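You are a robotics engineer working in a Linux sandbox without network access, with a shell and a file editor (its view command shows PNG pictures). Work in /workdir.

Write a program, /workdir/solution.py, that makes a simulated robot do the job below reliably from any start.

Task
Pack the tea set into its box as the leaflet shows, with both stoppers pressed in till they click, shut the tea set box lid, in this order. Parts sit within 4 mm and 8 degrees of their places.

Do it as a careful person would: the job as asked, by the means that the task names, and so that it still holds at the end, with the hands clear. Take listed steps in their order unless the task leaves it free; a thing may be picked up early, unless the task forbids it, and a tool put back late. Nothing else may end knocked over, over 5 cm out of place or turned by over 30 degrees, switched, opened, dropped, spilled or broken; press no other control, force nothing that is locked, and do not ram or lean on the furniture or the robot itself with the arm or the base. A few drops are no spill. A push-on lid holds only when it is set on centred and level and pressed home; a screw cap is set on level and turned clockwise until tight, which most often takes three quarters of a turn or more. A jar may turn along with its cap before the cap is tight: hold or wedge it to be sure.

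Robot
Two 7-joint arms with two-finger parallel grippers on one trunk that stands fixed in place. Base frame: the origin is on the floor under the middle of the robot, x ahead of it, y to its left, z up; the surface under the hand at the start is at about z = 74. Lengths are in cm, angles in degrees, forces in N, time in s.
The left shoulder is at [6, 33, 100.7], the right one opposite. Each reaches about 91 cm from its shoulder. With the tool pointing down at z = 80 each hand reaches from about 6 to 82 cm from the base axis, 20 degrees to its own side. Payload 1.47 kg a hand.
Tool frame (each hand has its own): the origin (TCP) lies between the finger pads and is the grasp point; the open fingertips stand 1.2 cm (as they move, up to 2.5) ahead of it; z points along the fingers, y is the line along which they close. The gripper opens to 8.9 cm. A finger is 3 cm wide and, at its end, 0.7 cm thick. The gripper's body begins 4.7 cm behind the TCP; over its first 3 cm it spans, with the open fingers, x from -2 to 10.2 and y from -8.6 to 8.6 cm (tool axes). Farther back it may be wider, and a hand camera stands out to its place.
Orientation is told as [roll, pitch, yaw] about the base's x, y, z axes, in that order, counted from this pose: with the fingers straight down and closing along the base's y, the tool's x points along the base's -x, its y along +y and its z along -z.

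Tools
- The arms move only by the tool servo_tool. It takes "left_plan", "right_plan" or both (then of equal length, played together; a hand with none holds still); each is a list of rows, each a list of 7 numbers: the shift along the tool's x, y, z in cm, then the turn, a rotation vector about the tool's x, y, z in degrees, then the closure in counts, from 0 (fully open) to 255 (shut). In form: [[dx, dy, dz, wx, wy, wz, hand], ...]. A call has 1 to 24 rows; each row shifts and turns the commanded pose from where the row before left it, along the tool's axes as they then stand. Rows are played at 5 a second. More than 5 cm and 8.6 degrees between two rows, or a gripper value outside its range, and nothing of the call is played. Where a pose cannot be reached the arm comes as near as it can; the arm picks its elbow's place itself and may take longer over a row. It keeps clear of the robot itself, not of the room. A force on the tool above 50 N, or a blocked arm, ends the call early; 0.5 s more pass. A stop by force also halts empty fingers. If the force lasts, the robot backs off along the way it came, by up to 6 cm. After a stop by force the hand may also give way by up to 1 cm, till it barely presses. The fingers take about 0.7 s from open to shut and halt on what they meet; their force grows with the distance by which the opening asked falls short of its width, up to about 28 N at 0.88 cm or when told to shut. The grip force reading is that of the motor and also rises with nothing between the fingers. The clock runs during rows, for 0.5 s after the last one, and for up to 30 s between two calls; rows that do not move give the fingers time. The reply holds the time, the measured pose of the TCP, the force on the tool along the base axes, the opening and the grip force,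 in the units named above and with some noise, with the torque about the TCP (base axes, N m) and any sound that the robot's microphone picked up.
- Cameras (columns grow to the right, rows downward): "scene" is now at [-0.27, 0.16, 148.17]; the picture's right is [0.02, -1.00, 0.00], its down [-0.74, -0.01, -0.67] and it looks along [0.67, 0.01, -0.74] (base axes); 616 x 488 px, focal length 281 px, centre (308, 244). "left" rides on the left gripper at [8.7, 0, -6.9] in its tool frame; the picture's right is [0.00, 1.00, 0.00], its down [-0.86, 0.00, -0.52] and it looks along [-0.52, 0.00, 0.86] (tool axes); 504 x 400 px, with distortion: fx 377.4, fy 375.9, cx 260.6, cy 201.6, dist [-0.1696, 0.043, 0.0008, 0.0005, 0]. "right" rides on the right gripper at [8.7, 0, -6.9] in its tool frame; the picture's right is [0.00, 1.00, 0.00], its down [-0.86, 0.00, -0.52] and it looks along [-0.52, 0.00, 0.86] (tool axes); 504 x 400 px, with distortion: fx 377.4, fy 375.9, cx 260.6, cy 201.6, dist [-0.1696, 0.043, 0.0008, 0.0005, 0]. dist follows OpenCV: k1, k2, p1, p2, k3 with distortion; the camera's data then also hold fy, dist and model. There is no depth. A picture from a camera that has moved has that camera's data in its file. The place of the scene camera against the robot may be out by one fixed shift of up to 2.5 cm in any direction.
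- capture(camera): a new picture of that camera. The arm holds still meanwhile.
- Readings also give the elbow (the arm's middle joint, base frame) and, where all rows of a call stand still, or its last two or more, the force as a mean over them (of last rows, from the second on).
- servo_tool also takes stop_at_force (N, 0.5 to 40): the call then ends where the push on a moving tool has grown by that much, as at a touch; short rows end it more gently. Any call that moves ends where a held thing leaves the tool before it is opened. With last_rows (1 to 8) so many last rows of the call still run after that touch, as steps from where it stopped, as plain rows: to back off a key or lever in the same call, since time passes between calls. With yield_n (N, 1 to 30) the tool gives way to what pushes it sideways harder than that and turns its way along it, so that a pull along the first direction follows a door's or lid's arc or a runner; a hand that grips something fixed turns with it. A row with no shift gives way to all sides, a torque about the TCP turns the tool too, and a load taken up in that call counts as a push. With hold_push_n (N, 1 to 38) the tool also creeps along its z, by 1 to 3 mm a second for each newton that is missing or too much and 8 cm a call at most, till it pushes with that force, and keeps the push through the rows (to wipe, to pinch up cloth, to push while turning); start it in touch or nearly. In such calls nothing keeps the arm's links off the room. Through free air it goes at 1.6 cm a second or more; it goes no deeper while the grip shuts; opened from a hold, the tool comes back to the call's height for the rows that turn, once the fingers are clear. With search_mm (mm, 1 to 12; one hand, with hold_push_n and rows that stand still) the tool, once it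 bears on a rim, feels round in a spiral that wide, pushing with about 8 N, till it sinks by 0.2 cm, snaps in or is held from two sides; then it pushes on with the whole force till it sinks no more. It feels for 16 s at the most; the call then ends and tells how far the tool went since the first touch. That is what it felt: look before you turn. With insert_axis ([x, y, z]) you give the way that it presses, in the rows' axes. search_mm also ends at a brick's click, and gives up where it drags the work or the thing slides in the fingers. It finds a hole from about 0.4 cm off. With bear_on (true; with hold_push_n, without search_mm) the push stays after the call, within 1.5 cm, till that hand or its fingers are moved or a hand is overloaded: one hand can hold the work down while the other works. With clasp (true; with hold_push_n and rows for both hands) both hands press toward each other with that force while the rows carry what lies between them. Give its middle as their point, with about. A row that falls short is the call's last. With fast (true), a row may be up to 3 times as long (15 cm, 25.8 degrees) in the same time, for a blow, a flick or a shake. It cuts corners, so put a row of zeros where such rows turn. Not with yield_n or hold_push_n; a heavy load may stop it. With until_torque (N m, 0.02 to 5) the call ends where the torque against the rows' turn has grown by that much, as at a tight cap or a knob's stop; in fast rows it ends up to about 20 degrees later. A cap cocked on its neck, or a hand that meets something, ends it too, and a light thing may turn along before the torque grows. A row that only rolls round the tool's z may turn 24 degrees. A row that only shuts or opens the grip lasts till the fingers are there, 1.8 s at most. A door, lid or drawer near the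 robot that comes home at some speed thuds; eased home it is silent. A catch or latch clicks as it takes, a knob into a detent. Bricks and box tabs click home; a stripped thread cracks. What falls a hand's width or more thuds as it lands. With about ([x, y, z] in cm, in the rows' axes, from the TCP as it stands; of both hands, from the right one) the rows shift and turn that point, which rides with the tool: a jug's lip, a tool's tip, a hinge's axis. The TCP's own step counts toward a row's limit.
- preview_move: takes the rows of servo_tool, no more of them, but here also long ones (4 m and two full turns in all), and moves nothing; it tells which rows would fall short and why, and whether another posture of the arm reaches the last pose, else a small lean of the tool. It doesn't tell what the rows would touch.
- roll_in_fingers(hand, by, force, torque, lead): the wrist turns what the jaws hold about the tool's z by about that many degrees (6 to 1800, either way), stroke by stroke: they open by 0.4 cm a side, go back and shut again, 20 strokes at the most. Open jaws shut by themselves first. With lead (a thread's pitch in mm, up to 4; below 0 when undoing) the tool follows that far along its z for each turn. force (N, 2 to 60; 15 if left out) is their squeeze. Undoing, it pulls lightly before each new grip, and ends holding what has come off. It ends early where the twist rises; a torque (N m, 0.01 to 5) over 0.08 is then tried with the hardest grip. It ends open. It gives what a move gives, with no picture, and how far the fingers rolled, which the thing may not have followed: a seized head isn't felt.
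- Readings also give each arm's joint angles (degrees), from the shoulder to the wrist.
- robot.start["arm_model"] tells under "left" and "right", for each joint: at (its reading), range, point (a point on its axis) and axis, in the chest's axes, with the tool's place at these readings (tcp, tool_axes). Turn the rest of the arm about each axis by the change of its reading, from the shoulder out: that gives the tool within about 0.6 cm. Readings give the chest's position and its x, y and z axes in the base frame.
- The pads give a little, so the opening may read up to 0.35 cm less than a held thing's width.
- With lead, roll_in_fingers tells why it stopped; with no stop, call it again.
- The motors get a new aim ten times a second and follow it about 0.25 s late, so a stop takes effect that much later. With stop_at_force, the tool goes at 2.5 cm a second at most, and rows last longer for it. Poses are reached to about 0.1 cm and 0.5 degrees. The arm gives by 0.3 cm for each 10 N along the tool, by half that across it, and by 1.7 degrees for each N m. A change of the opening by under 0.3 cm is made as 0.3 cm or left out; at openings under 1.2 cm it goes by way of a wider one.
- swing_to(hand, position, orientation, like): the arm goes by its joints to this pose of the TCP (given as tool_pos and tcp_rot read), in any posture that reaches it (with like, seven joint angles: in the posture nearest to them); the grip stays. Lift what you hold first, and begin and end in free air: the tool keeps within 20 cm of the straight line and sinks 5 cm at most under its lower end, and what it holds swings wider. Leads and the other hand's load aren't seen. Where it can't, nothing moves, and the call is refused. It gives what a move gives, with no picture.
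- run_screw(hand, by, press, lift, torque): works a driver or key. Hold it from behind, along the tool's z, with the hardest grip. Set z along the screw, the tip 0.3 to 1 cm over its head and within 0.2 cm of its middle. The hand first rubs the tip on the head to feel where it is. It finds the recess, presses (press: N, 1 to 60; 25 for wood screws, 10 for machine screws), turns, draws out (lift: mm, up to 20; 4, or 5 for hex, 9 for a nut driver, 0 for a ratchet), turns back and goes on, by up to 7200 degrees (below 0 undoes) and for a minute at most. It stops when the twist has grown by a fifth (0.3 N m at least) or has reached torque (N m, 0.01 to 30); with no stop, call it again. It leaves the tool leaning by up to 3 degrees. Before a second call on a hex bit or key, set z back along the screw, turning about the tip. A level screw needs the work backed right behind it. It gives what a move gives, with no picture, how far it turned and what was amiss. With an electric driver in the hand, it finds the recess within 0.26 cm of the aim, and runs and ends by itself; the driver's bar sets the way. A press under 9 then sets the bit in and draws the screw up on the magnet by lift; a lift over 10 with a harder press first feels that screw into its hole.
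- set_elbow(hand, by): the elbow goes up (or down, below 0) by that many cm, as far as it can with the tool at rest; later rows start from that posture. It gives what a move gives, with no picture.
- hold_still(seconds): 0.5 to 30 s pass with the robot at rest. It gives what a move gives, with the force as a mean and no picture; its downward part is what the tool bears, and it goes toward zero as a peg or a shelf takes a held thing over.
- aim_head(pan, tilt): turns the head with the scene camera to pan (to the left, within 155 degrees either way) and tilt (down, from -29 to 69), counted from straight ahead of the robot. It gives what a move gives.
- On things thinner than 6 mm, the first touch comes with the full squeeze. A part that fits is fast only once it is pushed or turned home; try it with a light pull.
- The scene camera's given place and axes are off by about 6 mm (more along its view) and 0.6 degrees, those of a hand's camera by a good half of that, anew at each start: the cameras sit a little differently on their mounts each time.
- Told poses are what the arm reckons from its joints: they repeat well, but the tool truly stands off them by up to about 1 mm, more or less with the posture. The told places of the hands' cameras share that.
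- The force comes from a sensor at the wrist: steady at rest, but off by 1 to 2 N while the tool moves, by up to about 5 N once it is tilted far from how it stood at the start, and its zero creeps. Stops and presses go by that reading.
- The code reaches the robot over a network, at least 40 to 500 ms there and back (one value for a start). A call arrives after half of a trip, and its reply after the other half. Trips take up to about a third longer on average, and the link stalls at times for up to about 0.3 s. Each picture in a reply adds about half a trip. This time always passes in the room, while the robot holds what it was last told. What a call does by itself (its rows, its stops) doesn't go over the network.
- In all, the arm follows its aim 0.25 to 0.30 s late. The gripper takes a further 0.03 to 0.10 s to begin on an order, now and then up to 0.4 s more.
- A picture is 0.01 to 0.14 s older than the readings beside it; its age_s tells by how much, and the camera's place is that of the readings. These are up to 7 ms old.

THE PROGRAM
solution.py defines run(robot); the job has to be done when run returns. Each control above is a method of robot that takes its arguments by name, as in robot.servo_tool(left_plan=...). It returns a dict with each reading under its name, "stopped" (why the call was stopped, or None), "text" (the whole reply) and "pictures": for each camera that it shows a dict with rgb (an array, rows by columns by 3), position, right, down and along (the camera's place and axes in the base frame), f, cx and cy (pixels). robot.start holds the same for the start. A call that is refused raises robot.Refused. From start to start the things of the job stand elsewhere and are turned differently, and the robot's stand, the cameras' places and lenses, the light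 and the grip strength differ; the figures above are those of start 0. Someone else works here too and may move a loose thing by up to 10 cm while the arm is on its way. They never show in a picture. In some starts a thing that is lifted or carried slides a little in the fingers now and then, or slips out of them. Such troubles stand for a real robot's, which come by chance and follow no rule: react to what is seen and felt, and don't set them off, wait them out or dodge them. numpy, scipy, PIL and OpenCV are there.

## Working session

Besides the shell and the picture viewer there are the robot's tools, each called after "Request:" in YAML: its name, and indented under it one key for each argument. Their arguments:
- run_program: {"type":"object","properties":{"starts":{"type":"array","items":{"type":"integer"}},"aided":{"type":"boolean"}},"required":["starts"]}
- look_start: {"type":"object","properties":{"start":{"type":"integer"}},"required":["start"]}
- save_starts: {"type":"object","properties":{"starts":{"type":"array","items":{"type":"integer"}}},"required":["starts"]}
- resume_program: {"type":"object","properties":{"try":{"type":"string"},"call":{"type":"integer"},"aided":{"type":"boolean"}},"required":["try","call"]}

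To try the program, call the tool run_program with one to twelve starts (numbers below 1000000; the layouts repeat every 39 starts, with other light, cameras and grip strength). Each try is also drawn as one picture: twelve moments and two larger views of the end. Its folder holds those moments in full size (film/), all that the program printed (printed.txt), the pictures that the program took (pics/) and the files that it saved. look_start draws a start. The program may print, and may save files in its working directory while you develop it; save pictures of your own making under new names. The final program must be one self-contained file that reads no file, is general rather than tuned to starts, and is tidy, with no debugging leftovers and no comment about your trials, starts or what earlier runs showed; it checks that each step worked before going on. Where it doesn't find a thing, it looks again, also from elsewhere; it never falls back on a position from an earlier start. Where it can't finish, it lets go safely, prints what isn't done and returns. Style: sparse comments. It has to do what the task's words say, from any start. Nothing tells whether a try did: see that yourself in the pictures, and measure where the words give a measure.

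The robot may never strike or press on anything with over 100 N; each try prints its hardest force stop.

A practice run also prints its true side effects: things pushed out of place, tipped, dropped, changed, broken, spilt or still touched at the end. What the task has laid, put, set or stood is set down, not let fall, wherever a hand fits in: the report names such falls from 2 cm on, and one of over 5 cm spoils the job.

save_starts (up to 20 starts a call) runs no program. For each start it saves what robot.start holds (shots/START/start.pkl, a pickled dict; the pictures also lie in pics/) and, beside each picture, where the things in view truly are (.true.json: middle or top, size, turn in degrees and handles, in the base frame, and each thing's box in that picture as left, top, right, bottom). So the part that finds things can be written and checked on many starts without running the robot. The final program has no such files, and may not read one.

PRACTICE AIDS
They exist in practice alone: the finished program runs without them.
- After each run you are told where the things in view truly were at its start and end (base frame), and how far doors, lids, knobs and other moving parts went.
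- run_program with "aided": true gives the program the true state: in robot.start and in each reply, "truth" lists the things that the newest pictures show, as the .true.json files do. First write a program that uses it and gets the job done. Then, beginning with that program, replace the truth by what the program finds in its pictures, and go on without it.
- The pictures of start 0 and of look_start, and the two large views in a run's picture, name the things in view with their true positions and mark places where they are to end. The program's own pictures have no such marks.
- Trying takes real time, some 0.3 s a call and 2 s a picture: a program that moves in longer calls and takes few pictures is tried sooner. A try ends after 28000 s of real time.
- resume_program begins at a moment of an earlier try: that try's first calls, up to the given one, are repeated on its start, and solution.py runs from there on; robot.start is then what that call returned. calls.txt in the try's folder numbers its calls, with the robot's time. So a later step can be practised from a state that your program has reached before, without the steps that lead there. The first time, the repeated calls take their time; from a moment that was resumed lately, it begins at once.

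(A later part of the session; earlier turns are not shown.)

```bash
cd /workdir/dev; cat > /tmp/e.py <<'E'
from ed import *
sub(A,"FAINT = {BLACK_CADDY: 1.35, BLACK_STOPPER: 1.12}","FAINT = {BLACK_CADDY: 1.35, BLACK_STOPPER: 1.12, POT: 1.15}")
sub(C,"pose, 1.3, 0.16)\n        if likeness","pose, 1.3, 0.16,\n                      (0,) if kind.round else (-5, 0, 5))\n        if likeness")
sub(G,'''            wanted = world.cells[(world.seen < passes) & world.on_table(world.cells, 2)][::3]
''','''            doubtful = [part.at for part in world.loose() if not part.sure and world.missing()[part.kind]]
            wanted = np.vstack([world.cells[(world.seen < passes) & world.on_table(world.cells, 2)][::3], *doubtful * 60])
''')
E
./py /tmp/e.py
cat > mock.py <<'E'
# kinematic stand-in for the robot, with perfect sight: runs the job's logic on the 39 layouts
from load import *
import sol_all as S
from data import parts,STARTS,survey
import pickle,sys,time,traceback,collections
from multiprocessing import Pool
cv2.setNumThreads(1)
NAME={'pet':'tea pet','rest':'lid rest'};K={k.name:k for k in KINDS}
class Robot:
    class Refused(Exception): pass
    def __init__(s,n):
        s.start=pickle.load(open(f'/workdir/shots/{n}/start.pkl','rb'));s.r={k:v for k,v in s.start.items() if k!='pictures'};s.calls=s.pics=0;s.n=n
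        box,P=parts(n);s.box=frame([*box['centre'][:2],74],box['yaw'])
        s.parts=[[K[NAME.get(k,k)],frame([*t['centre'][:2],74],t['yaw'] if K[NAME.get(k,k)].period else 0)] for k,t in P]
        for k in (Counter(q.kind for q in SEATS)-Counter(q[0] for q in s.parts)).elements():
            free=[c for c in grid(np.arange(36,60,2),np.arange(-44,44,2),[74]) if all(norm(c-q[1][:3,3])>9 for q in s.parts) and (np.abs(apply(inverse(s.box),c))[:2]>[24,17]).any()]
            s.parts.append([k,frame(min(free,key=lambda c:norm(c-s.box[:3,3])))])
        s.held={};s.log=[]
    def put(s,h,T,q=None):
        a=s.arms[h];s.r=dict(s.r,stopped=None,text='heard: snap');s.calls+=1
        s.r[h+'_tool_pos']=T[:3,3];s.r[h+'_tcp_rot']=Rotation.from_matrix(T[:3,:3]@DOWN).as_euler('xyz',degrees=True);a.reading=s.r
        if q is None:
            q,ok=a.chain.solve(a.state[None]);q=np.degrees(q[0])
            if not ok[0]: s.log.append('unreached %s'%a.state.round())
        s.r[h+'_joint angles']=q
        if h in s.held: s.held[h][0][1]=T@s.held[h][1]
        return s.r
    def swing_to(s,hand,position,orientation,like):
        T=frame(position);T[:3,:3]=Rotation.from_euler('xyz',orientation,degrees=True).as_matrix()@DOWN;return s.put(hand,T,like)
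    def servo_tool(s,left_plan=None,right_plan=None,**k):
        h='left' if left_plan else 'right';T=s.arms[h].pose
        for row in left_plan or right_plan: T=T@frame(row[:3],row[3:6])
        o=8.88*(1-row[6]/255);was=s.r[h+'_opening'];s.r=dict(s.r)
        if h in s.held and o>was: s.held.pop(h)
        if h not in s.held and o<was:
            q=min(s.parts,key=lambda q:norm(apply(q[1],(0,0,q[0].contact))-apply(T,(0,0,1.5))))
            if norm(apply(q[1],(0,0,q[0].contact))-apply(T,(0,0,1.5)))<2.5 and o<q[0].width: s.held[h]=(q,inverse(T)@q[1])
            elif h in s.lid(): o=max(o,s.lid()[h])
        s.r[h+'_opening']=s.held[h][0][0].width if h in s.held else o
        return s.put(h,T)
    def lid(s): return {h:3.2 if abs(apply(inverse(s.box),a.pose[:3,3])[0])<3 else 0.4 for h,a in s.arms.items() if abs(abs(wrap(a.state[3]-yaw_of(s.box)))-90)<3 and not a.load and a.opening<3 and a.state[2]>77}
    def capture(s,camera):
        s.pics+=1;T=s.arms[camera].pose@CAMERA;p=dict(s.start['pictures'][camera],position=T[:3,3],right=T[:3,0],down=T[:3,1],along=T[:3,2]);return dict(pictures={camera:p})
def prepare(p):
    R=p.robot;w=p.world;n=R.n;R.arms={a.side:a for a in p.arms}
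    for a in p.arms[::-1]: a.swing(a.posture_at(a.home));a.wide_view=a.look()
    v=View(R.start['pictures']['scene'] if n not in STARTS else [o for o in survey(n)[0] if o[1]=='scene'][0][3]);B,_=find_box(v)
    w.box=R.box;v.pose[:2,3]+=w.box[:2,3]-B[:2,3];w.furnish(v)
    if n not in STARTS and not -50<w.leaflet[1,3]-w.box[1,3]<-32:
        f=S.find_leaflet;S.find_leaflet=lambda *a:frame((w.front+58,w.box[1,3]-43,74),-90);w.furnish(v);S.find_leaflet=f
    w.R=R;w.bare[:]=True;S.WORLD=w
def note(w,view):
    w.seen+=w.in_view(view,w.cells)
    for k,T in w.R.parts:
        if abs(T[2,3]-74)<.4 and w.in_view(view,T[None,:3,3])[0] and all(norm(q.at-T[:3,3])>2 for q in w.parts): w.parts.append(Part(k,frame([*T[:2,3],74],yaw_of(T)),trust=1))
Packer.prepare=prepare;World.note=note
exec(open('/workdir/dev/stubs.py').read())
def one(n):
    R=Robot(n);t0=time.process_time();S.print=lambda *a:R.log.append('!%d '%R.calls+' '.join(map(str,a)))
    if 'Packer0' not in globals():
        globals()['Packer0']=1
        for nm,tag in(('stage','S'),('take_lid','L')):
            def mk(f,tag):
                def g(p,*a,**k): p.robot.log.append(tag+(':'+a[0].kind.name if tag=='S' else a[0].arm.side[0]+('s' if a[0].anchor[0] else '')));return f(p,*a,**k)
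                return g
            setattr(Packer,nm,mk(getattr(Packer,nm),tag))
    try: S.run(R)
    except Exception: R.log.append(traceback.format_exc()[-500:])
    w=S.WORLD;left=[q.kind.name for q in SEATS if not any(k is q.kind and norm((T-w.seat_pose(q))[:3,3])<1 for k,T in R.parts)]
    log=[k+('x%d'%c if c>1 else '') for k,c in collections.Counter(R.log).items()]
    return '%d calls %d pics %d cpu %.0f lid %d %s %s'%(n,R.calls,R.pics,time.process_time()-t0,w.angle,'LEFT %s'%left if left else '',' | '.join(log)[:700])
if __name__=='__main__':
    with Pool(2) as pool:
        for r in pool.imap(one,list(map(int,sys.argv[1:])) or range(39)): print(r,flush=True)
E
cat > stubs.py <<'E'
Packer.inspect=lambda *a:None
Packer.sight_load=lambda p,arm:(p.look(arm),Part(arm.load.kind,arm.pose@arm.load.pose))
Packer.refit_box=lambda *a:True
Packer.sits_well=lambda p,arm,part:bool(p.look(arm))
E
time ./py mock.py 8 0 2 12
```

```text
8 calls 5 pics 4 cpu 3 lid 108 LEFT ['white caddy', 'black caddy', 'pitcher', 'pot', 'white stopper', 'black stopper', 'strainer', 'pot lid', 'lid rest', 'scoop', 'tea pet', 'cup', 'cup', 'cup', 'cup', 'cup', 'cup']   File "/tmp/sol_all.py", line 1502, in survey
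    self.travel(arm, state, OPEN)
    ~~~~~~~~~~~^^^^^^^^^^^^^^^^^^
  File "/tmp/sol_all.py", line 1399, in travel
    self.go(arm, goal, opening)
    ~~~~~~~^^^^^^^^^^^^^^^^^^^^
  File "/tmp/sol_all.py", line 1385, in go
    for posture in self.planner.route(arm, goal):
                   ~~~~~~~~~~~~~~~~~~^^^^^^^^^^^
  File "/tmp/sol_all.py", line 1246, in route
    raise Mishap('no free way for the hand')
sol_all.Mishap: no free way for the hand

0 calls 263 pics 62 cpu 43 lid 0  S:pot lidx2 | Lr | Ll
2 calls 537 pics 176 cpu 111 lid 0 LEFT ['cup'] !217 no free way for the hand; looking again | Lrx5 | Llx4 | !308 no cup was found; looking again | !380 no cup was found; looking again | !450 no cup was found; looking again | !526 no cup was found; looking again
12 calls 572 pics 184 cpu 116 lid 0 LEFT ['pitcher', 'strainer'] S:black caddyx2 | Lrx6 | !76 no free way for the hand; looking again | Llx4 | !177 no pitcher was found; looking again | !255 no pitcher was found; looking again | !322 no free way for the hand; looking again | !400 no pitcher was found; looking again
real	2m41.823s
user	4m34.619s
sys	0m0.175s
```

```bash
cd /workdir/dev; cat >> stubs.py <<'E'
import os
if os.environ.get('DUMP'):
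    _route=Planner.route
    def route(pl,arm,goal):
        try: return _route(pl,arm,goal)
        except Mishap:
            pickle.dump((pl,arm,goal),open('/tmp/fail%d.pkl'%arm.robot.n,'wb'));raise KeyError('route')
    Planner.route=route
E
DUMP=1 ./py mock.py 8 2 12 | cut -c1-60 | grep calls; cat > /tmp/q.py <<'E'
import sys;sys.argv=sys.argv[:1]
from mock import *
for n in (8,2,12):
    pl,arm,goal=pickle.load(open('/tmp/fail%d.pkl'%n,'rb'))
    ends=np.array([arm.state,arm.chain.unwound(goal)]);print(n,arm.side,arm.opening,arm.load and arm.load.kind.name,pl.world.angle,pl.world.box[:2,3],yaw_of(pl.world.box),list(pl.holds),'\n',ends,'\n',np.degrees(arm.chain.solve(ends)[0]),arm.chain.solve(ends)[1],pl.hand_room(arm,tool_frame(ends),arm.opening,arm.load),pl.link_room(arm,arm.chain.solve(ends)[0]))
E
./py /tmp/q.py
```

```text
8 calls 5 pics 4 cpu 4 lid 108 LEFT ['white caddy', 'black c
2 calls 217 pics 57 cpu 45 lid 108 LEFT ['cup'] l.py", line 
12 calls 76 pics 20 cpu 23 lid 108 LEFT ['pitcher', 'pot', '
8 left 8.88 None 108 [61.1 -1. ] 6.000000000000001 [] 
 [[ 32.21  41.96  89.04 -53.53  75.  ]
 [ 30.15  -1.04  89.04 -72.84  75.  ]] 
 [[ -66.55    0.75    0.    154.     56.73   88.42 -158.32]
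 [  32.52   30.5     0.    164.24  -38.77  -86.39   -9.49]] [ True  True] [8.97 5.58] [25.9   6.54]
2 left 4.05 cup 108 [46.8 -1.5] -91.0 [] 
 [[ 64.77  23.27  82.47  45.   -12.  ]
 [ 39.55 -15.64  84.37  74.   -12.  ]] 
 [[  6.16  38.67   0.    85.07  10.35  64.23  45.97]
 [ 52.79  26.3    0.   105.08  14.33  42.26 116.67]] [ True  True] [1.64 1.34] [ 6.98 22.61]
12 right 4.2 pitcher 108 [54.8 -5.7] -91.0 [] 
 [[  70.6   -48.8    84.44   -9.      0.  ]
 [  60.69  -11.9    85.24 -106.      0.  ]] 
 [[-13.76  46.06   0.    70.08  -0.    63.85  -4.73]
 [ 21.08  28.92   0.    97.13  -0.    53.95 127.11]] [ True  True] [3.95 1.37] [19.13 14.55]
```

```bash
cd /workdir/dev; cat > /tmp/e.py <<'E'
from ed import *
sub(B,"& inside.all(1) & (q[:, 3] > 0.62)","& inside.all(1) & (q[:, 3] > 0.62) & (q[:, 5] > 0.2)")
sub(F,'''                        cost[blocked] = np.inf
''','''                        cost[blocked] = np.inf
                        cost[i] += 0.1
                        cost[:, j] += 0.1
''')
sub('dev/mock.py',"if abs(T[2,3]-74)<.4 and","if abs(T[2,3]-74)<.7 and")
sub(G,"        for _ in range(16):\n            doubtful","        for _ in range(20):\n            doubtful")
E
./py /tmp/e.py; sed -i 's/^    try: S.run(R)/    S.print=lambda *a:(R.log.append("!%d "%R.calls+" ".join(map(str,a))),sum(l[0]=="!" for l in R.log)>3 and 1\/0)\n    try: S.run(R)/; s/traceback.format_exc()\[-500:\]/traceback.format_exc()[-300:] if "ZeroDiv" not in traceback.format_exc() else "ABORT"/' mock.py; time timeout 570 ./py mock.py $(seq 0 17)
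```

```text
0 calls 263 pics 62 cpu 38 lid 0  S:pot lidx2 | Lr | Ll
1 calls 243 pics 60 cpu 35 lid 0  S:pot | Lr
2 calls 237 pics 59 cpu 32 lid 0  Lr
3 calls 270 pics 65 cpu 29 lid 0  S:pitcher | S:scoop | Lrs | Ll
4 calls 236 pics 57 cpu 29 lid 0  Lr
5 calls 248 pics 60 cpu 28 lid 0  S:scoop | Ll
6 calls 279 pics 68 cpu 35 lid 0  S:potx2 | Lr | Ll
7 calls 233 pics 51 cpu 45 lid 45 LEFT ['white stopper', 'black stopper', 'strainer', 'pot lid', 'lid rest', 'scoop', 'tea pet', 'cup', 'cup', 'cup', 'cup', 'cup', 'cup'] S:white caddy | S:white stopperx6 | Ll | S:cup | !110 no free way for the hand; looking again | S:black stopperx5 | !150 no free way for the hand; looking againx2 | S:strainerx5 | S:pot lid | !233 the pot lid cannot be reached; looking again | ABORT
8 calls 266 pics 106 cpu 49 lid 108 LEFT ['black caddy', 'pitcher', 'pot', 'white stopper', 'black stopper', 'strainer', 'pot lid', 'lid rest', 'scoop', 'tea pet', 'cup', 'cup', 'cup', 'cup', 'cup', 'cup'] !36 no free way for the hand; looking again | Lrx3 | Llx3 | !116 no black caddy was found; looking again | !193 no black caddy was found; looking again | !266 no black caddy was found; looking again | ABORT
9 calls 251 pics 59 cpu 28 lid 0  S:cupx2 | Lr | Ll
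10 calls 270 pics 64 cpu 31 lid 0  S:scoop | S:tea petx2 | Lrx2
11 calls 239 pics 57 cpu 25 lid 0  Lrs | Ll
12 calls 256 pics 61 cpu 31 lid 0  S:black caddyx2 | Lrx2
13 calls 234 pics 58 cpu 26 lid 0  Ll
14 calls 271 pics 66 cpu 35 lid 0  S:potx2 | Lr | S:scoop | Ll
15 calls 274 pics 65 cpu 43 lid 108  S:white caddy | S:pot | S:tea petx2 | Lrs |  ~~~~~^^^
  File "/tmp/sol_all.py", line 1813, in run
    Packer(robot).work()
    ~~~~~~~~~~~~~~~~~~^^
  File "/tmp/sol_all.py", line 1807, in work
    self.shut()
    ~~~~~~~~~^^
  File "/tmp/sol_all.py", line 1745, in shut
    raise Mishap('no grip on the lid')
sol_all.Mishap: no grip on the lid

16 calls 256 pics 60 cpu 34 lid 0  S:pitcherx2 | Llx2
17 calls 223 pics 58 cpu 23 lid 0  Lr
real	5m2.245s
user	9m57.249s
sys	0m0.533s
```

```bash
cd /workdir/dev; DUMP=1 ./py mock.py 7 8 | cut -c1-60 | grep calls; sed -i 's/for n in (8,2,12)/for n in (7,8)/' /tmp/q.py; ./py /tmp/q.py; (timeout 900 ./py mock.py $(seq 18 38) > /tmp/m2.txt 2>&1 &)
```

```text
7 calls 110 pics 27 cpu 24 lid 45 LEFT ['white stopper', 'bl
8 calls 36 pics 15 cpu 12 lid 108 LEFT ['black caddy', 'pitc
7 right 5.25 None 45 [59.7  6.1] 91.0 [<sol_all.Arm object at 0x7fa90afbc830>] 
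 [[ 45.87  33.86  81.85  46.    24.  ]
 [ 28.   -48.   112.   -10.    10.  ]] 
 [[ 60.3   57.82   0.    62.08  -9.58  37.14  20.76]
 [-38.59 -47.73   0.   132.48   4.77  86.45 -28.53]] [ True  True] [ 1.95 19.04] [ 3.52 39.53]
8 left 4.45 black caddy 108 [61.1 -1. ] 6.000000000000001 [] 
 [[47.4  31.4  82.9  15.    0.  ]
 [46.85  3.54 83.7   6.    0.  ]] 
 [[  2.21   2.56   0.   139.29   0.    38.16  17.21]
 [ 35.82  16.17   0.   119.31   0.    44.52  41.82]] [ True  True] [3.27 1.37] [8.37 4.3 ]
```

```bash
cd /workdir/dev; sleep 330; cat /tmp/m2.txt | cut -c1-400
```

```text
18 calls 229 pics 57 cpu 22 lid 0  Ll
19 calls 259 pics 110 cpu 48 lid 108 LEFT ['white caddy', 'black caddy', 'pitcher', 'pot', 'white stopper', 'black stopper', 'strainer', 'pot lid', 'lid rest', 'scoop', 'tea pet', 'cup', 'cup', 'cup', 'cup', 'cup', 'cup'] !19 no free way for the hand; looking again | Lrx3 | Llx3 | !110 no white caddy was found; looking again | !189 no white caddy was found; looking again | !259 no white caddy was 
20 calls 249 pics 104 cpu 51 lid 108 LEFT ['white caddy', 'black caddy', 'pitcher', 'pot', 'white stopper', 'black stopper', 'strainer', 'pot lid', 'lid rest', 'scoop', 'tea pet', 'cup', 'cup', 'cup', 'cup', 'cup', 'cup'] !16 no free way for the hand; looking again | Lrx3 | Llx3 | !112 no white caddy was found; looking again | !185 no white caddy was found; looking again | !249 no white caddy was 
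21 calls 455 pics 144 cpu 75 lid 108 LEFT ['cup'] !221 no free way for the hand; looking again | Lrx3 | Llx3 | !311 no cup was found; looking again | !387 no cup was found; looking again | !455 no cup was found; looking again | ABORT
22 calls 265 pics 63 cpu 42 lid 0  S:pot lidx2 | Lrx2
23 calls 280 pics 64 cpu 42 lid 0  S:white caddyx2 | Llx2 | S:pitcher | S:cup
24 calls 233 pics 59 cpu 28 lid 0  Ll
25 calls 133 pics 36 cpu 28 lid 108 LEFT ['scoop', 'tea pet', 'cup', 'cup', 'cup', 'cup', 'cup', 'cup'] S:scoopx4 | !133 the scoop cannot be reached; looking againx4 | ABORT
26 calls 242 pics 57 cpu 23 lid 0  Lrs | Ll
27 calls 277 pics 66 cpu 37 lid 0  S:pitcherx2 | Lr | S:cup | Ll
28 calls 234 pics 58 cpu 27 lid 0  Lr
29 calls 238 pics 60 cpu 28 lid 0  Ll
30 calls 242 pics 61 cpu 26 lid 0  S:scoop | Lr
31 calls 297 pics 103 cpu 55 lid 108 LEFT ['pot', 'white stopper', 'black stopper', 'strainer', 'pot lid', 'lid rest', 'scoop', 'tea pet', 'cup', 'cup', 'cup', 'cup', 'cup', 'cup'] !61 no free way for the hand; looking again | Lrx3 | Llx3 | !146 no pot was found; looking again | !226 no pot was found; looking again | !297 no pot was found; looking again | ABORT
32 calls 320 pics 77 cpu 42 lid 0  S:pitcherx2 | Ll | Lrx3 | S:pot lidx2
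33 calls 259 pics 59 cpu 30 lid 0  S:strainerx2 | Ll | Lr
34 calls 267 pics 62 cpu 32 lid 0  S:cupx2 | Lrx2
35 calls 246 pics 61 cpu 30 lid 0  S:scoop | Lr
```

```bash
cd /workdir/dev; sleep 45; tail -3 /tmp/m2.txt | cut -c1-300; cat > /tmp/e.py <<'E'
from ed import *
cut(F,'        if free(*stops):','    def waypoints','''        if free(*stops):
            return stops[1:]
        for count, shyness in ((150, 0.1), (300, 0.03), (500, 0)):
            states = np.vstack([self.waypoints(ends, count, arm.load is not None), *arm.trail[-12:] * (arm.load is None)])
            states = states[self.room(arm, states, arm.opening, arm.load) > needed(tool_frame(states))]
            nodes = stops + list(zip(arm.chain.solve(states)[0], tool_frame(states)) if len(states) else ())
            joints, places = np.array([node[0] for node in nodes]), np.r_[ends, states][:, :3]
            length = np.abs(joints[:, None] - joints).max(2) + 0.02 * norm(places[:, None] - places)
            # A load is carried low, where a slip does least harm.
            height = np.maximum(places[:, 2] - ends[0, 2] - 1, 0) * shyness * (arm.load is not None)
            if path := lazy_path(length * (1 + height[:, None] + height), lambda i, j: free(nodes[i], nodes[j]), 3 * count):
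                return [nodes[k] for k in path[1:]]
        raise Mishap('no free way for the hand')

''')
sub(F,'''def grips_of(part):''','''def lazy_path(length, passable, budget):
    """A short path from node 0 to node 1, for which only so many edges are tried."""
    length, known = length + 0.8, {}
    while len(known) < budget:
        before, path = dijkstra(length, indices=0, return_predecessors=True)[1], [1]
        while path[0] > 0:
            path.insert(0, int(before[path[0]]))
        if path[0] < 0:
            break
        for i, j in itertools.pairwise(path):
            if (i, j) not in known:
                known[i, j] = passable(i, j)
            if not known[i, j]:
                for node in (i, j):
                    longer = length[node] > 0.7 * length[i, j]
                    length[node, longer] += 0.05
                    length[longer, node] += 0.05
                length[i, j] = np.inf
                break
        else:
            return path
    return None


def grips_of(part):''')
sub(A,"from scipy.spatial.transform","from scipy.sparse.csgraph import dijkstra\nfrom scipy.spatial.transform")
sub(B,"self.aimed, self.opening, self.load = self.pose, OPEN, None","self.aimed, self.opening, self.load, self.trail = self.pose, OPEN, None, []")
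sub(B,"        joints, T = posture\n","        joints, T = posture\n        self.trail.append(self.state)\n")
E
./py /tmp/e.py; time timeout 520 ./py mock.py 7 8 19 20 21 31 | cut -c1-500
```

```text
36 calls 303 pics 75 cpu 35 lid 0  Lr | Llx2 | S:pot lid
37 calls 254 pics 61 cpu 27 lid 0  S:pot lid | Lrs | Ll
38 calls 271 pics 63 cpu 33 lid 0  S:pot lidx2 | Lr | S:scoop | Ll
7 calls 496 pics 145 cpu 83 lid 108 LEFT ['cup'] S:white caddy | S:white stopperx3 | Llx5 | S:cup | !99 no free way for the hand; looking again | Lrx3 | !355 no cup was found; looking again | !417 no cup was found; looking again | !496 no cup was found; looking again | ABORT
8 calls 263 pics 104 cpu 61 lid 108 LEFT ['black caddy', 'pitcher', 'pot', 'white stopper', 'black stopper', 'strainer', 'pot lid', 'lid rest', 'scoop', 'tea pet', 'cup', 'cup', 'cup', 'cup', 'cup', 'cup'] !36 no free way for the hand; looking again | Lrx3 | Llx3 | !124 no black caddy was found; looking again | !194 no black caddy was found; looking again | !263 no black caddy was found; looking again | ABORT
19 calls 331 pics 119 cpu 91 lid 108 LEFT ['pitcher', 'pot', 'white stopper', 'black stopper', 'strainer', 'pot lid', 'lid rest', 'scoop', 'tea pet', 'cup', 'cup', 'cup', 'cup', 'cup', 'cup'] S:pitcherx2 | Llx4 | S:cup | S:lid rest | !93 no free way for the hand; looking again | Lrx3 | !180 no pitcher was found; looking again | !259 no pitcher was found; looking again | !331 no pitcher was found; looking again | ABORT
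20 calls 258 pics 100 cpu 66 lid 108 LEFT ['white caddy', 'black caddy', 'pitcher', 'pot', 'white stopper', 'black stopper', 'strainer', 'pot lid', 'lid rest', 'scoop', 'tea pet', 'cup', 'cup', 'cup', 'cup', 'cup', 'cup'] !16 no free way for the hand; looking again | Lrx3 | Llx3 | !113 no white caddy was found; looking again | !193 no white caddy was found; looking again | !258 no white caddy was found; looking again | ABORT
21 calls 244 pics 59 cpu 32 lid 0  Ll
31 calls 287 pics 64 cpu 82 lid 0  S:black stopper | S:pot lidx2 | Lr | Ll
real	3m56.677s
user	6m56.189s
sys	0m0.393s
```

```bash
cd /workdir/dev; DUMP=1 ./py mock.py 7 8 19 20 | cut -c1-30 | grep calls; cat > /tmp/q.py <<'E'
import sys;sys.argv=sys.argv[:1]
from mock import *
ims=[]
for n in (7,8,19,20):
    pl,arm,goal=pickle.load(open('/tmp/fail%d.pkl'%n,'rb'));w=pl.world
    ends=np.array([arm.state,arm.chain.unwound(goal)]);print(n,arm.side,arm.opening,arm.load and arm.load.kind.name,pl.world.angle,pl.world.box[:2,3],yaw_of(pl.world.box),len(pl.holds),'\n',ends,'\n',np.degrees(arm.chain.solve(ends)[0]),arm.chain.solve(ends)[1],pl.hand_room(arm,tool_frame(ends),arm.opening,arm.load),pl.link_room(arm,arm.chain.solve(ends)[0]))
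    for e in ends: print('  up',pl.room(arm,np.array([shifted(e,UP*d) for d in (1.5,3,5,9,15,20,24,28,34)]),arm.opening,arm.load))
print(np.degrees(arm.chain.range).T)
E
./py /tmp/q.py
```

```text
7 calls 99 pics 24 cpu 26 lid 
8 calls 36 pics 15 cpu 20 lid 
19 calls 93 pics 21 cpu 43 lid
20 calls 16 pics 8 cpu 19 lid 
7 right 4.05 cup 45 [59.7  6.1] 91.0 1 
 [[40.07  5.81 82.47 30.   12.  ]
 [36.68 32.81 82.47 31.   12.  ]] 
 [[ 49.47  14.61   0.   128.05  -9.01  26.29  27.15]
 [ 66.88  54.06   0.    62.27  -8.64  54.21  40.35]] [ True  True] [2.28 3.84] [10.38  1.49]
  up [ 2.59  2.32  1.9   0.33 -0.92 -3.95 -7.27 -8.16 -3.6 ]
  up [ 0.24 -1.06 -2.77 -1.93 -4.41 -3.9  -3.26 -2.62 -3.03]
8 left 4.45 black caddy 108 [61.1 -1. ] 6.000000000000001 0 
 [[47.4  31.4  82.9  15.    0.  ]
 [46.85  3.54 83.7   6.    0.  ]] 
 [[  2.21   2.56   0.   139.29   0.    38.16  17.21]
 [ 35.82  16.17   0.   119.31   0.    44.52  41.82]] [ True  True] [3.27 1.37] [8.37 4.3 ]
  up [ 3.35  3.95  4.36  3.27  5.57  8.46  9.51 11.89 16.66]
  up [ 2.87  3.33  3.77  3.94  5.77  9.26 10.13 12.2  16.67]
19 right 4.2 pitcher 108 [58.6  5. ] 175.0 0 
 [[ 50.   -42.    84.44  -5.     0.  ]
 [ 52.    -0.45  85.24  -5.     0.  ]] 
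 [[-11.56   6.46   0.   131.22   0.    42.33  -6.56]
 [ 35.29  24.84   0.   103.5    0.    51.66  40.29]] [ True  True] [3.95 1.37] [19.37  5.59]
  up [ 5.45  6.66  8.12 11.53 18.43 20.63 22.64 23.74 26.45]
  up [ 1.93  2.72  4.39  4.07  6.85  9.03  9.91 12.02 -1.  ]
20 right 4.45 white caddy 108 [56.2  6.4] -175.0 0 
 [[ 40.8  -36.8   82.9   30.     0.  ]
 [ 43.08  -0.77  83.7   35.     0.  ]] 
 [[ -6.25  -8.69   0.   152.1    0.    36.59 -36.25]
 [ 40.99  14.19   0.   122.19   0.    43.62   5.99]] [ True  True] [3.81 1.37] [14.56  4.72]
  up [ 4.45  5.45  7.05 10.67 13.2  15.62 17.07 18.5  21.88]
  up [ 2.87  4.26  5.34  4.72  6.4   9.17 10.04 12.13 16.62]
[[-175. -116. -175.   -3. -175.  -95. -175.]
 [ 175.  118.  175.  181.  175.  178.  175.]]
```

```bash
cd /workdir/dev; cat > /tmp/q.py <<'E'
import sys;sys.argv=sys.argv[:1]
from mock import *
for n in (8,19,20):
    pl,arm,goal=pickle.load(open('/tmp/fail%d.pkl'%n,'rb'));w=pl.world
    e=np.array([arm.state,arm.chain.unwound(goal)])
    def cl(a,b):
        j,P=arm.chain.sweep(arm.posture_at(a),arm.posture_at(b));p=P[:,:3,3]
        return '%.1f/%.1f/dev%.0f'%(pl.hand_room(arm,P,arm.opening,arm.load).min(),pl.link_room(arm,j).min(),norm(p-np.linspace(p[0],p[-1],len(p))).max())
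    for h in (24,28,34): a,b=shifted(e,UP*h);print(n,h,cl(e[0],a),cl(a,b),cl(b,e[1]))
    G=grid(np.arange(22,44,3),[(e[0,1]+e[1,1])/2],[e[1,2]+2],[e[0,3]],[0]);print(pl.room(arm,G,arm.opening,arm.load))
E
./py /tmp/q.py
```

```text
8 24 2.9/8.4/dev2 3.7/25.8/dev2 1.4/4.3/dev2
8 28 2.8/8.4/dev3 7.7/28.8/dev2 1.4/4.3/dev3
8 34 2.6/8.4/dev4 13.8/28.7/dev2 1.4/4.3/dev4
[ 4.7   3.63  0.75 -1.67 -2.12 -2.6  -4.36 -5.  ]
19 24 3.9/19.4/dev2 4.0/24.8/dev5 1.4/5.6/dev2
19 28 3.9/19.4/dev3 8.1/25.5/dev5 1.4/5.6/dev3
19 34 3.9/19.4/dev4 14.9/18.5/dev6 1.4/5.6/dev6
[-1.    4.48  3.31  3.01  1.01 -0.67 -1.06 -1.32]
20 24 3.8/14.6/dev2 4.2/26.2/dev5 1.4/4.7/dev2
20 28 3.8/14.6/dev3 8.2/29.3/dev5 1.4/4.7/dev3
20 34 3.8/14.6/dev5 14.2/29.5/dev5 1.4/4.7/dev4
[-1.    3.34  0.35 -2.64 -2.2  -2.17 -4.15 -4.31]
```

```bash
cd /workdir/dev; cat > /tmp/e.py <<'E'
from ed import *
sub(F,'''            # A load is carried low''','''            length += 20 * ~np.array([in_sight(place, places, [lid]) for place in places])
            # A load is carried low''')
sub(F,'''        for count, shyness in ((150, 0.1), (300, 0.03), (500, 0)):''','''        lid = cuboid(lid_frame(self.world.box, self.world.angle), (-HALF_X - 5, HALF_X + 5), (-9, 2 * HALF_Y + 4), (0, LID_DEPTH))
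        for count, shyness in ((150, 0.1), (300, 0.03), (0, 0), (500, 0)):''')
sub(F,"lambda i, j: free(nodes[i], nodes[j]), 3 * count)","lambda i, j: free(nodes[i], nodes[j]), 300 + count)")
E
./py /tmp/e.py; cat > /tmp/q.py <<'E'
import sys;sys.argv=sys.argv[:1]
from mock import *
for n in (7,8,19,20):
    pl,arm,goal=pickle.load(open('/tmp/fail%d.pkl'%n,'rb'));w=pl.world
    for k in range(3):
        t=time.time()
        try: print(n,[T[:3,3].round() for q,T in pl.route(arm,goal)],time.time()-t)
        except Mishap as m: print(n,m,time.time()-t)
E
./py /tmp/q.py | sed 's/array//g'
```

```text
7 [([35., 18., 83.]), ([33., 29., 83.]), ([37., 33., 82.])] 1.032841444015503
7 no free way for the hand 9.712227821350098
7 [([30., 25., 83.]), ([35., 33., 83.]), ([37., 33., 82.])] 3.7771568298339844
8 [([33., 39., 85.]), ([20., 15., 91.]), ([30., -1., 87.]), ([47.,  4., 84.])] 0.9241278171539307
8 [([ 47.,  31., 107.]), ([ 47.,   4., 108.]), ([47.,  4., 84.])] 0.380143404006958
8 [([ 47.,  31., 107.]), ([ 47.,   4., 108.]), ([47.,  4., 84.])] 0.7394943237304688
19 [([ 35., -39.,  86.]), ([ 12., -14.,  95.]), ([52., -0., 87.]), ([52., -0., 85.])] 1.2080378532409668
19 [([ 33., -26.,  92.]), ([22., -5., 99.]), ([30., -0., 89.]), ([52., -0., 88.]), ([52., -0., 85.])] 1.3621535301208496
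19 [([ 55., -34., 101.]), ([ 40.,  -9., 110.]), ([52., -0., 85.])] 1.76861572265625
20 [([ 37., -33.,  85.]), ([ 29., -26.,  86.]), ([ 28., -13.,  84.]), ([30., -2., 84.]), ([43., -1., 85.]), ([43., -1., 84.])] 1.1688411235809326
20 [([ 41., -37.,  84.]), ([ 33., -21.,  99.]), ([28., 11., 93.]), ([43., -1., 84.])] 1.8684041500091553
20 [([ 30., -24.,  85.]), ([ 23., -20.,  87.]), ([ 24., -11.,  90.]), ([29., -3., 91.]), ([43., -1., 84.])] 1.6127588748931885
```

```bash
cd /workdir/dev; cat > /tmp/q.py <<'E'
import sys;sys.argv=sys.argv[:1]
from mock import *
print([(n,parts(n)[0]['centre'][:2],parts(n)[0]['yaw']) for n in range(39)])
for n in (15,3,26,11,37):
    R=Robot(n);p=Packer(R);p.prepare();w=p.world;pl=p.planner
    for a in p.arms:
        out=''
        for anchor in TAB+SIDE_WALLS:
            s=''
            for ang in (108,95,85,75,65,55,45,35,25,15,7,0):
                with pl.supposing(ang,{}): s+='X' if pl.lid_grip(a,ang,[anchor]) else '.'
            out+=' '+s
        print(n,a.side[0],out)
R=Robot(25);print([(k.name,T[:2,3],round(yaw_of(T))) for k,T in R.parts])
E
./py /tmp/q.py | sed 's/array//g'
```

```text
[(0, [56.5, 5.6], -88.0), (1, [45.1, -5.3], -90.0), (2, [46.8, -1.5], -91.0), (3, [70.0, 4.5], -94.0), (4, [66.1, -5.8], -91.0), (5, [63.7, 9.3], -91.0), (6, [55.0, -1.0], -90.0), (7, [59.7, 6.1], 91.0), (8, [61.1, -1.0], 6.0), (9, [57.5, 14.1], -84.0), (10, [51.8, 8.2], -91.0), (11, [65.5, 3.0], -95.0), (12, [54.8, -5.7], -91.0), (13, [58.4, -3.2], -88.0), (14, [60.0, 14.0], -90.0), (15, [71.9, 11.3], 1.0), (16, [50.0, -1.0], -90.0), (17, [59.1, 8.8], -86.0), (18, [69.5, 8.0], -88.0), (19, [58.6, 5.0], 175.0), (20, [56.2, 6.4], -175.0), (21, [46.8, 7.6], -88.0), (22, [45.8, -6.7], -89.0), (23, [45.4, 9.2], -89.0), (24, [62.7, 1.0], -85.0), (25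, [60.0, 4.0], -90.0), (26, [72.0, -0.9], -91.0), (27, [43.8, 7.7], -86.0), (28, [45.9, -6.6], -93.0), (29, [50.0, -1.0], -90.0), (30, [58.1, -1.0], -95.0), (31, [60.9, 14.5], -6.0), (32, [55.0, 9.0], -90.0), (33, [63.2, -2.1], -95.0), (34, [50.7, 14.1], -90.0), (35, [50.3, 13.2], -92.0), (36, [60.0, 14.0], -90.0), (37, [69.0, 10.2], -93.0), (38, [58.8, -8.5], -89.0)]
15 l  XXXXXXXXXX.. ............ ............ XXXX........ XXXXXX......
15 r  ...XXXXXXXXX ............ ............ XX.......... XXXXX.......
3 l  XXXXXXXXXXXX ............ .XXXX....... ............ XXX.........
3 r  .XXXXXXXXXXX X........... XXXX........ ............ ............
26 l  .XXXXXXXXXXX ............ ....XX...... X........... XXX.........
26 r  XXXXXXXXXXXX X........... XXX......... ............ ....XX......
11 l  XXXXXXXXXXXX XX.......... XXXXX....... ............ XXX.........
11 r  XXXXXXXXXXXX X........... XXXX........ ............ ....XX......
37 l  XXXXXXXXXXXX XX.......... XXXXX....... ............ XXX.........
37 r  .XXXXXXXXXXX X........... XXXX........ ............ ............
[('black caddy', ([42.8, 14.6]), 0), ('white caddy', ([ 47. , -41.6]), 0), ('black stopper', ([45.1, 29.9]), 0), ('white stopper', ([ 76.8, -33.1]), 0), ('pot', ([86. , 34.2]), -166), ('pot lid', ([52.8, 41.2]), -78), ('pitcher', ([ 50.2, -23.4]), -149), ('strainer', ([ 62.7, -25. ]), 0), ('cup', ([56.7, 27.8]), 0), ('cup', ([72.6, 37.7]), 0), ('cup', ([43.1, 38.6]), 0), ('cup', ([ 80.8, -17.7]), 0), ('cup', ([ 73.3, -40. ]), 0), ('cup', ([ 64.5, -34.5]), 0), ('tea pet', ([59.2, 40. ]), 164), ('lid rest', ([ 57.8, -36.9]), 0), ('scoop', ([ 88.2, -11.7]), 90)]
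```

View /workdir/shots/25/pics/000_scene.png

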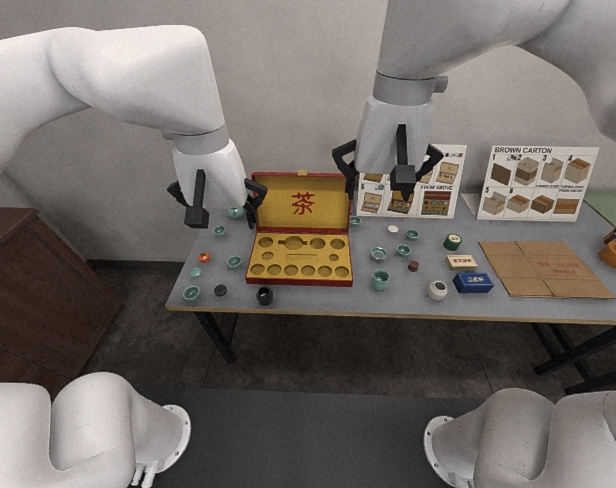

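```bash
cd /workdir/runs; grep -h -o 'stopped in.*' */trace.txt | sed 's/[0-9]\+/N/g' | sort | uniq -c | sort -rn | head; grep -h 'left the tool' -r --include=printed.txt --include=calls.txt . | cut -c1-300 | head -5; grep -n 'left the\|held thing' -B3 -A3 021_start12/trace.txt | cut -c1-330 | tail -12; ls 021_start12
```

```text
      4 stopped in row N (right hand): the force on the tool changed by as much as was asked; the 
      4 stopped in row N (left hand): the force on the tool changed by as much as was asked; the 
      1 stopped in row N (right hand): the force on the tool passed its limit at N N (the readings are from after the stop); the commanded pose is now the measured one; looking again
      1 stopped in row N (right hand): the force on the tool passed its limit at N N (the reading
      1 stopped in row N (left hand): the held thing left the tool; the commanded pose is now the measured one; looking again
      1 stopped in row N (left hand): the held thing left the tool; the commanded pose is now the
[386] swinging the lid was stopped: stopped in row 23 (left hand): the held thing left the tool; the commanded pose is now the measured one; looking again
STOP stopped in row 3 (left hand): the held thing left the tool; the commanded pose is now the measured one
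lifted 72.5 [41.69, 6.33, 85.4] [-0.1, -0.1, -180.0] [36.3, 4.9, 0.5, 131.3, -0.1, 44.0, 36.9] [-0.2, 0.4, -0.3] 2.97 stopped in row 3 (left hand): the held thing left the tool; the commanded pose is now the measured one
STOP stopped in row 3 (right hand): the held thing left the tool; the commanded pose is now the measured one
lifted 184.5 [26.97, -11.7, 89.99] [0.1, 0.0, 129.1] [43.5, -29.4, 1.9, 155.9, 1.1, 53.7, 95.4] [-0.5, -0.5, -0.1] 4.27 stopped in row 3 (right hand): the held thing left the tool; the commanded pose is now the measured one
517-383 927 l take_lid>travel>go>swing 0 [ 69.18  -5.9  103.51] [  0.   43.8 179.2] F [-1.2 -0.2 -0.9] o 4.8 0.0 J [ 36  30   0  80 -40  39  60] M [ 0.03 -0.22  0.  ] 
518-384 930 l find>lid_held>take_lid>line 8 [ 71.64  -5.79 101.11] [  0.1  43.9 179.4] F [-1.4 -0.2 -0.8] o 4.8 0.1 J [ 35  35  -1  76 -40  37  60] M [ 0.02 -0.23  0.  ] 
519-385 933 l find>lid_held>take_lid>grip 1 [ 71.63  -5.66 101.14] [  0.   44.1 179.5] F [-0.8  2.9 -0.3] o 3.2 11.4 J [ 35  35  -1  76 -40  37  60] M [ 0.   -0.24 -0.06] 
520:386 938 l fill>find>lid_held>swing_lid 24 [47.58 -5.61 95.52] [  0.   44.  179.5] F [-1.3 -0.6 -1.3] o 2.75 0.1 J [ 50   6   1 123 -62  37  97] M [ 0.04 -0.19  0.02] stopped in row 23 (left hand): the held thing left the tool; the commanded pose is now the
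521:!! swinging the lid was stopped: stopped in row 23 (left hand): the held thing left the tool; the commanded pose is now the measured one; looking again
522-387 940 r survey>travel>go>swing 0 [ 52.23 -63.5   98.59] [ -0.2  30.8 172. ] F [-0.5  0.7  0.6] o 4.75 0.1 J [-34   0  -2 124  28  32 -50] M [-0.08 -0.01 -0.02] 
523-388 942 r survey>travel>go>grip 1 [ 52.25 -63.44  98.62] [  0.   30.9 172.1] F [-0.4  0.5  0.1] o 8.88 0.0 J [-34  -1  -2 125  28  31 -50] M [-0.05 -0.04 -0.02] 
524-389 PIC 110 right find>survey>look>look
calls.txt
film
film.png
map.npz
pics
pics.pkl
printed.txt
solution.py
trace.txt
```

```bash
cd /workdir/dev; cat > /tmp/e.py <<'E'
from ed import *
sub(A,"LID_DEPTH, LID_OPEN, TAB_WIDTH = 4.5, 108, 3.2","LID_DEPTH, TAB, TAB_WIDTH = 4.5, (0, 23.55, 0.3), 3.2\nLID_OPEN, LID_POISED = 108, 68      # angles at which the lid stands by itself")
cut(F,"TAB = [","\n\ndef hand_balls","")
cut(F,"@dataclass\nclass LidGrip","def lazy_path",'''@dataclass
class LidMove:
    """A pinch on the sides of the lid's tab, about which the lid pivots as it is led."""
    cost: float
    arm: Arm
    stance: np.ndarray          # heading against the box, and the tab's place across the pad
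    angles: np.ndarray
    tilts: np.ndarray

    def state(self, box, angle):
        order = np.argsort(self.angles)
        options = np.array([[*self.stance, np.interp(angle, self.angles[order], self.tilts[order])]])
        return self.arm.chain.unwound(pinch_states(box, angle, options)[0])

    def reversed(self):
        return replace(self, angles=self.angles[::-1], tilts=self.tilts[::-1])


def pinch_states(box, angle, options):
    states = np.c_[np.zeros((len(options), 3)), yaw_of(box) + options[:, 0], options[:, 2]]
    R = tool_frame(states)
    return shifted(states, apply(lid_frame(box, angle), TAB) - R[:, :3, 0] * options[:, 1:2]
                   - R[:, :3, 2] * (tip_ahead(TAB_WIDTH) - 0.5))


''')
cut(F,"    def lid_grip(self",None,'''    def lid_move(self, arms, start, end):
        """The best way for one of these arms to lead the lid from one angle to another, or None."""
        tilts, angles = np.arange(-20, 91, 4), np.linspace(start, end, 10)
        options, change = grid((90, -90), (-1.2, -0.95, -0.5, 0, 0.5, 0.95), tilts), np.abs(tilts[:, None] - tilts)
        moves = []
        for arm in arms:
            history, costs = [], options[:, 1].reshape(-1, len(tilts))**4
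            for angle in angles:
                states = arm.chain.unwound(pinch_states(self.world.box, angle, options))
                with self.supposing(angle, {}):
                    gap = self.room(arm, states, TAB_GAPE)
                    if angle in (start, end):
                        gap[self.room(arm, backed_off(states, HOVER), TAB_GAPE) < 0.1] = -1
                reach = np.maximum(norm(backed_off(states, 24.7)[:, :3] - arm.chain.shoulder) - 58, 0)
                here = np.where(gap > 0.12, 0.015 * reach - 0.3 * np.minimum(gap, 0.5), np.inf).reshape(costs.shape)
                total = costs[:, None, :] + np.where(change < 13, 0.003 * change**2, np.inf)
                history.append(total.argmin(2))
                costs = total.min(2) + here
            if np.isfinite(costs).any():
                row, column = np.unravel_index(costs.argmin(), costs.shape)
                columns = [column]
                for choice in history[:0:-1]:
                    columns.insert(0, choice[row, columns[0]])
                moves.append(LidMove(costs.min(), arm, options[row * len(tilts), :2], angles, tilts[columns]))
        return min(moves, key=lambda move: move.cost, default=None)

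    def lid_moves(self, arms, end):
        """Moves after which one of these arms has the lid at this angle; it may change hands where it is poised."""
        start = self.world.angle
        if direct := self.lid_move(arms, start, end):
            return [direct]
        relay = [self.lid_move(self.arms, start, LID_POISED), self.lid_move(arms, LID_POISED, end)]
        return relay if all(relay) else []

    def lowerings(self):
        """Ways to get the lid out of the way: its moves, the angle, and the arms that stay busy with it."""
        for arms, angle in [(self.arms, LID_POISED)] + [([arm], angle) for arm in self.arms for angle in (20, 45)]:
            if moves := self.lid_moves(arms, angle):
                arm = moves[-1].arm
                holds = {arm: arm.balls(arm.posture_at(moves[-1].state(self.world.box, angle)))}
                yield moves, angle, {} if angle == LID_POISED else holds
''')
sub(F,"HOVER = 4.0\n","HOVER, TAB_GAPE = 4.0, 4.8\n")
sub(F,"        self.random = np.random.default_rng(0)\n","        self.setbacks = []      # (arm, state) at which something went wrong\n        self.random = np.random.default_rng(0)\n")
sub(F,"        shape = (-1, len(TILTS))\n","""        for other, state in self.setbacks:
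            cost += 3 * (other is arm) * (norm((states - state) * [1, 1, 1, 0.1, 0.15]) < 3.5)
        shape = (-1, len(TILTS))
""")
sub(F,"""                if self.way(part, target, takers, kind):
""","""                if all(norm(state[:2] - spot[:2]) > 4 for _, state in self.setbacks) and self.way(part, target, takers, kind):
""")
sub(F,"        return np.r_[nodes, near]","        return np.r_[nodes[nodes[:, 0] > 24], near]")

sub(B,"        self.eye, self.balance","        self.sounds = ''\n        self.eye, self.balance")
sub(B,"""        if self.reading['stopped']:
            self.aimed = self.pose
        return""","""        self.sounds += ''.join(line for line in self.reading['text'].splitlines() if line.startswith('heard'))
        if self.reading['stopped']:
            self.aimed = self.pose
        return""")
cut(B,"    def heard(self","    def look(self",'''    def holds_load(self):
        return self.load is not None and self.read('opening') > max(self.load.kind.width - 0.75, 0.5)

''')

cut(G,"    # The lid","    def seat_for",'''    # The lid

    def sight_lid(self, arm):
        """Look at the box and at how far its lid is open."""
        self.look(arm)

    def take_lid(self, move):
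        arm, world = move.arm, self.world
        self.travel(arm, backed_off(move.state(world.box, world.angle), HOVER), TAB_GAPE)
        self.sight_lid(arm)
        state = move.state(world.box, world.angle)
        arm.align(backed_off(state, 2.5))
        if not arm.line(state, 0.5, stop_at_force=4):
            arm.grip(TAB_WIDTH - 0.4)
        if abs(arm.read('opening') - TAB_WIDTH) > 0.2:
            self.let_lid_go(arm)
            raise Mishap('the fingers missed the tab of the lid')

    def swing_lid(self, move):
        world, arm, end = self.world, move.arm, move.angles[-1]
        angles = np.linspace(world.angle, min(end, LID_OPEN - 2), 2 + int(abs(end - world.angle) / 4))[1:]
        if end == 0:
            angles = np.r_[angles[angles > 8], 7, 5, 3.5, 2.2, 1.2, 0.4]
        stopped = arm.follow(tool_frame([move.state(world.box, a) for a in angles]))
        world.angle = end
        self.planner.holds = {arm: arm.balls(arm.posture)}
        if stopped:
            self.let_lid_go(arm)
            raise Mishap(f'leading the lid was stopped: {stopped}')

    def let_lid_go(self, arm):
        arm.grip(TAB_GAPE)
        self.planner.holds = {}
        arm.line(backed_off(arm.state, HOVER), 1.0)

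    def lead_lid(self, moves):
        """Play the moves; the hand keeps hold where the lid would not stand by itself."""
        for move in moves:
            if move.arm not in self.planner.holds:
                self.take_lid(move)
            self.swing_lid(move)
            if self.world.angle in (0, LID_POISED, LID_OPEN):
                self.let_lid_go(move.arm)

    @contextmanager
    def lid_lowered(self, moves):
        self.lead_lid(moves)
        try:
            yield
        finally:
            for arm in self.free_arms():
                self.recover(arm)
                self.park(arm)
            self.lead_lid([move.reversed() for move in moves[::-1]])

''')
cut(G,"    def clear_behind_lid","    # The whole",'''    def clear_behind_lid(self, wanted):
        """Lower the lid and fetch what stands behind it."""
        planner, world = self.planner, self.world
        blocked = [part for part in world.loose() if part is wanted
                   or (part.sure and self.seat_for(part) and planner.taking_cost(part, self.arms) == np.inf)]
        options = []
        for moves, angle, holds in planner.lowerings():
            with planner.supposing(angle, holds):
                costs = {part: planner.taking_cost(part, self.free_arms()) for part in blocked}
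                if costs[wanted] < np.inf and planner.staging(wanted, self.free_arms(), self.seat_for(wanted)):
                    effort = sum(min(cost, 5) for cost in costs.values()) + sum(move.cost + 2 for move in moves)
                    options.append((effort + 4 * (not holds), moves, costs))
        if options:
            _, moves, costs = min(options, key=lambda option: option[0])
            with self.lid_lowered(moves):
                for part in sorted(blocked, key=costs.get):
                    if part in world.parts:
                        self.stage(part, self.seat_for(part))
        return bool(options)

    def shut(self):
        moves = self.planner.lid_moves(self.arms, 0)
        if not moves:
            raise Mishap('no grip on the lid')
        self.lead_lid(moves)

''')
sub(G,'''            for grip, angle, _ in list({hold[0].arm: hold for hold in list(self.lid_holds())[::-1]}.values()):
                if not known():
                    with self.lid_held(grip, angle):
                        self.survey(known)
''','''            lowest = {tuple(holds): moves for moves, _, holds in list(self.planner.lowerings())[::-1] if holds}
            for moves in sorted(lowest.values(), key=len):
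                if not known():
                    with self.lid_lowered(moves):
                        self.survey(known)
''')
sub(G,"        self.grips = {}\n","")
sub(G,"            return bool(world.loose(kind))","            return any(part.sure for part in world.loose(kind))")
sub(G,"        return world.loose(kind)\n","        return [part for part in world.loose(kind) if part.sure] or world.loose(kind)\n")
sub(G,"        clicked = arm.heard('snap')\n        if kind in STOPPERS and not clicked:\n            arm.line(shifted(goal, -UP * 0.9), 0.15, stop_at_force=17)\n            clicked = arm.heard('snap')\n",
"        if kind in STOPPERS and 'snap' not in arm.sounds:\n            arm.line(shifted(goal, -UP * 0.9), 0.15, stop_at_force=17)\n        clicked = 'snap' in arm.sounds\n")
sub(G,"        arm, world, kind = way.arm, self.world, way.kind\n","        arm, world, kind = way.arm, self.world, way.kind\n        arm.sounds = ''\n")
sub(G,"        if width < load.kind.width - 0.75:","        if not arm.holds_load():")
sub('dev/mock.py',"+('s' if a[0].anchor[0] else '')","+'%d'%a[0].angles[-1]")
sub('dev/stubs.py',"Packer.inspect=","Packer.sight_lid=Packer.inspect=")
E
./py /tmp/e.py; time timeout 570 ./py mock.py 15 3 26 7 8 19 20 11| cut -c1-500
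```

```text
15 calls 319 pics 65 cpu 41 lid 0  S:white caddy | S:pot | S:tea petx2 | Ll68x2 | Lr20 | Ll108 | Lr0
3 calls 279 pics 65 cpu 26 lid 0  S:pitcher | S:scoop | Ll68 | Lr0
26 calls 242 pics 57 cpu 25 lid 0  Lr68 | Lr0
7 calls 303 pics 66 cpu 35 lid 0  S:white caddy | S:white stopperx2 | Ll45 | S:cup | Ll0
8 calls 296 pics 66 cpu 40 lid 0  S:pot lidx2 | Lr20 | S:cup | Lr0
19 calls 300 pics 65 cpu 39 lid 0  S:pitcherx2 | Ll20 | S:cup | S:lid rest | Ll0
20 calls 291 pics 62 cpu 33 lid 0  S:pitcher | S:white stopperx2 | Ll20 | Ll0
11 calls 245 pics 57 cpu 30 lid 0  Ll68 | Lr0
real	2m27.932s
user	4m30.767s
sys	0m0.465s
```

```bash
cd /workdir/dev; cat > e2.py <<'E'
from mkexp import build
build('''
def run(robot):
    p=Packer(robot); p.prepare(); w=p.world; true_parts(w); w.clutter[:]=99; pl=p.planner
    def side(holder):
        o=next(a for a in p.arms if a is not holder); tab=apply(lid_frame(w.box,w.angle),TAB)
        S=np.vstack([p.viewpoints(o,np.tile(tab,(600,1)),d) for d in (18,24,30)])
        if not len(S): return
        cam=(tool_frame(S)@CAMERA)[:,:3,3]-tab; s=S[np.argmax(np.abs(cam@w.box[:3,0])/norm(cam)-0.005*norm(cam))]
        try: p.go(o,s,OPEN); p.look(o); p.park(o)
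        except Mishap as e: _say(e)
    m=pl.lid_move(p.arms,108,68); p.take_lid(m); p.look(m.arm); side(m.arm); p.swing_lid(m); p.look(m.arm); p.let_lid_go(m.arm)
    p.look(m.arm); robot.hold_still(seconds=25); p.look(m.arm); p.park(m.arm); robot.capture(camera='scene')
    m=pl.lid_move(p.arms,68,0); p.take_lid(m); p.look(m.arm); _say(m.stance,m.tilts)
    for a in (50,30,15):
        _say(m.arm.follow(tool_frame([m.state(w.box,b) for b in np.linspace(w.angle,a,6)[1:]]))); w.angle=a
    p.swing_lid(m); p.look(m.arm); side(m.arm); p.let_lid_go(m.arm); p.look(m.arm); p.park(m.arm); robot.capture(camera='scene')
''',[15,3,7,8])
E
./py e2.py
```

```text
(no output)
```

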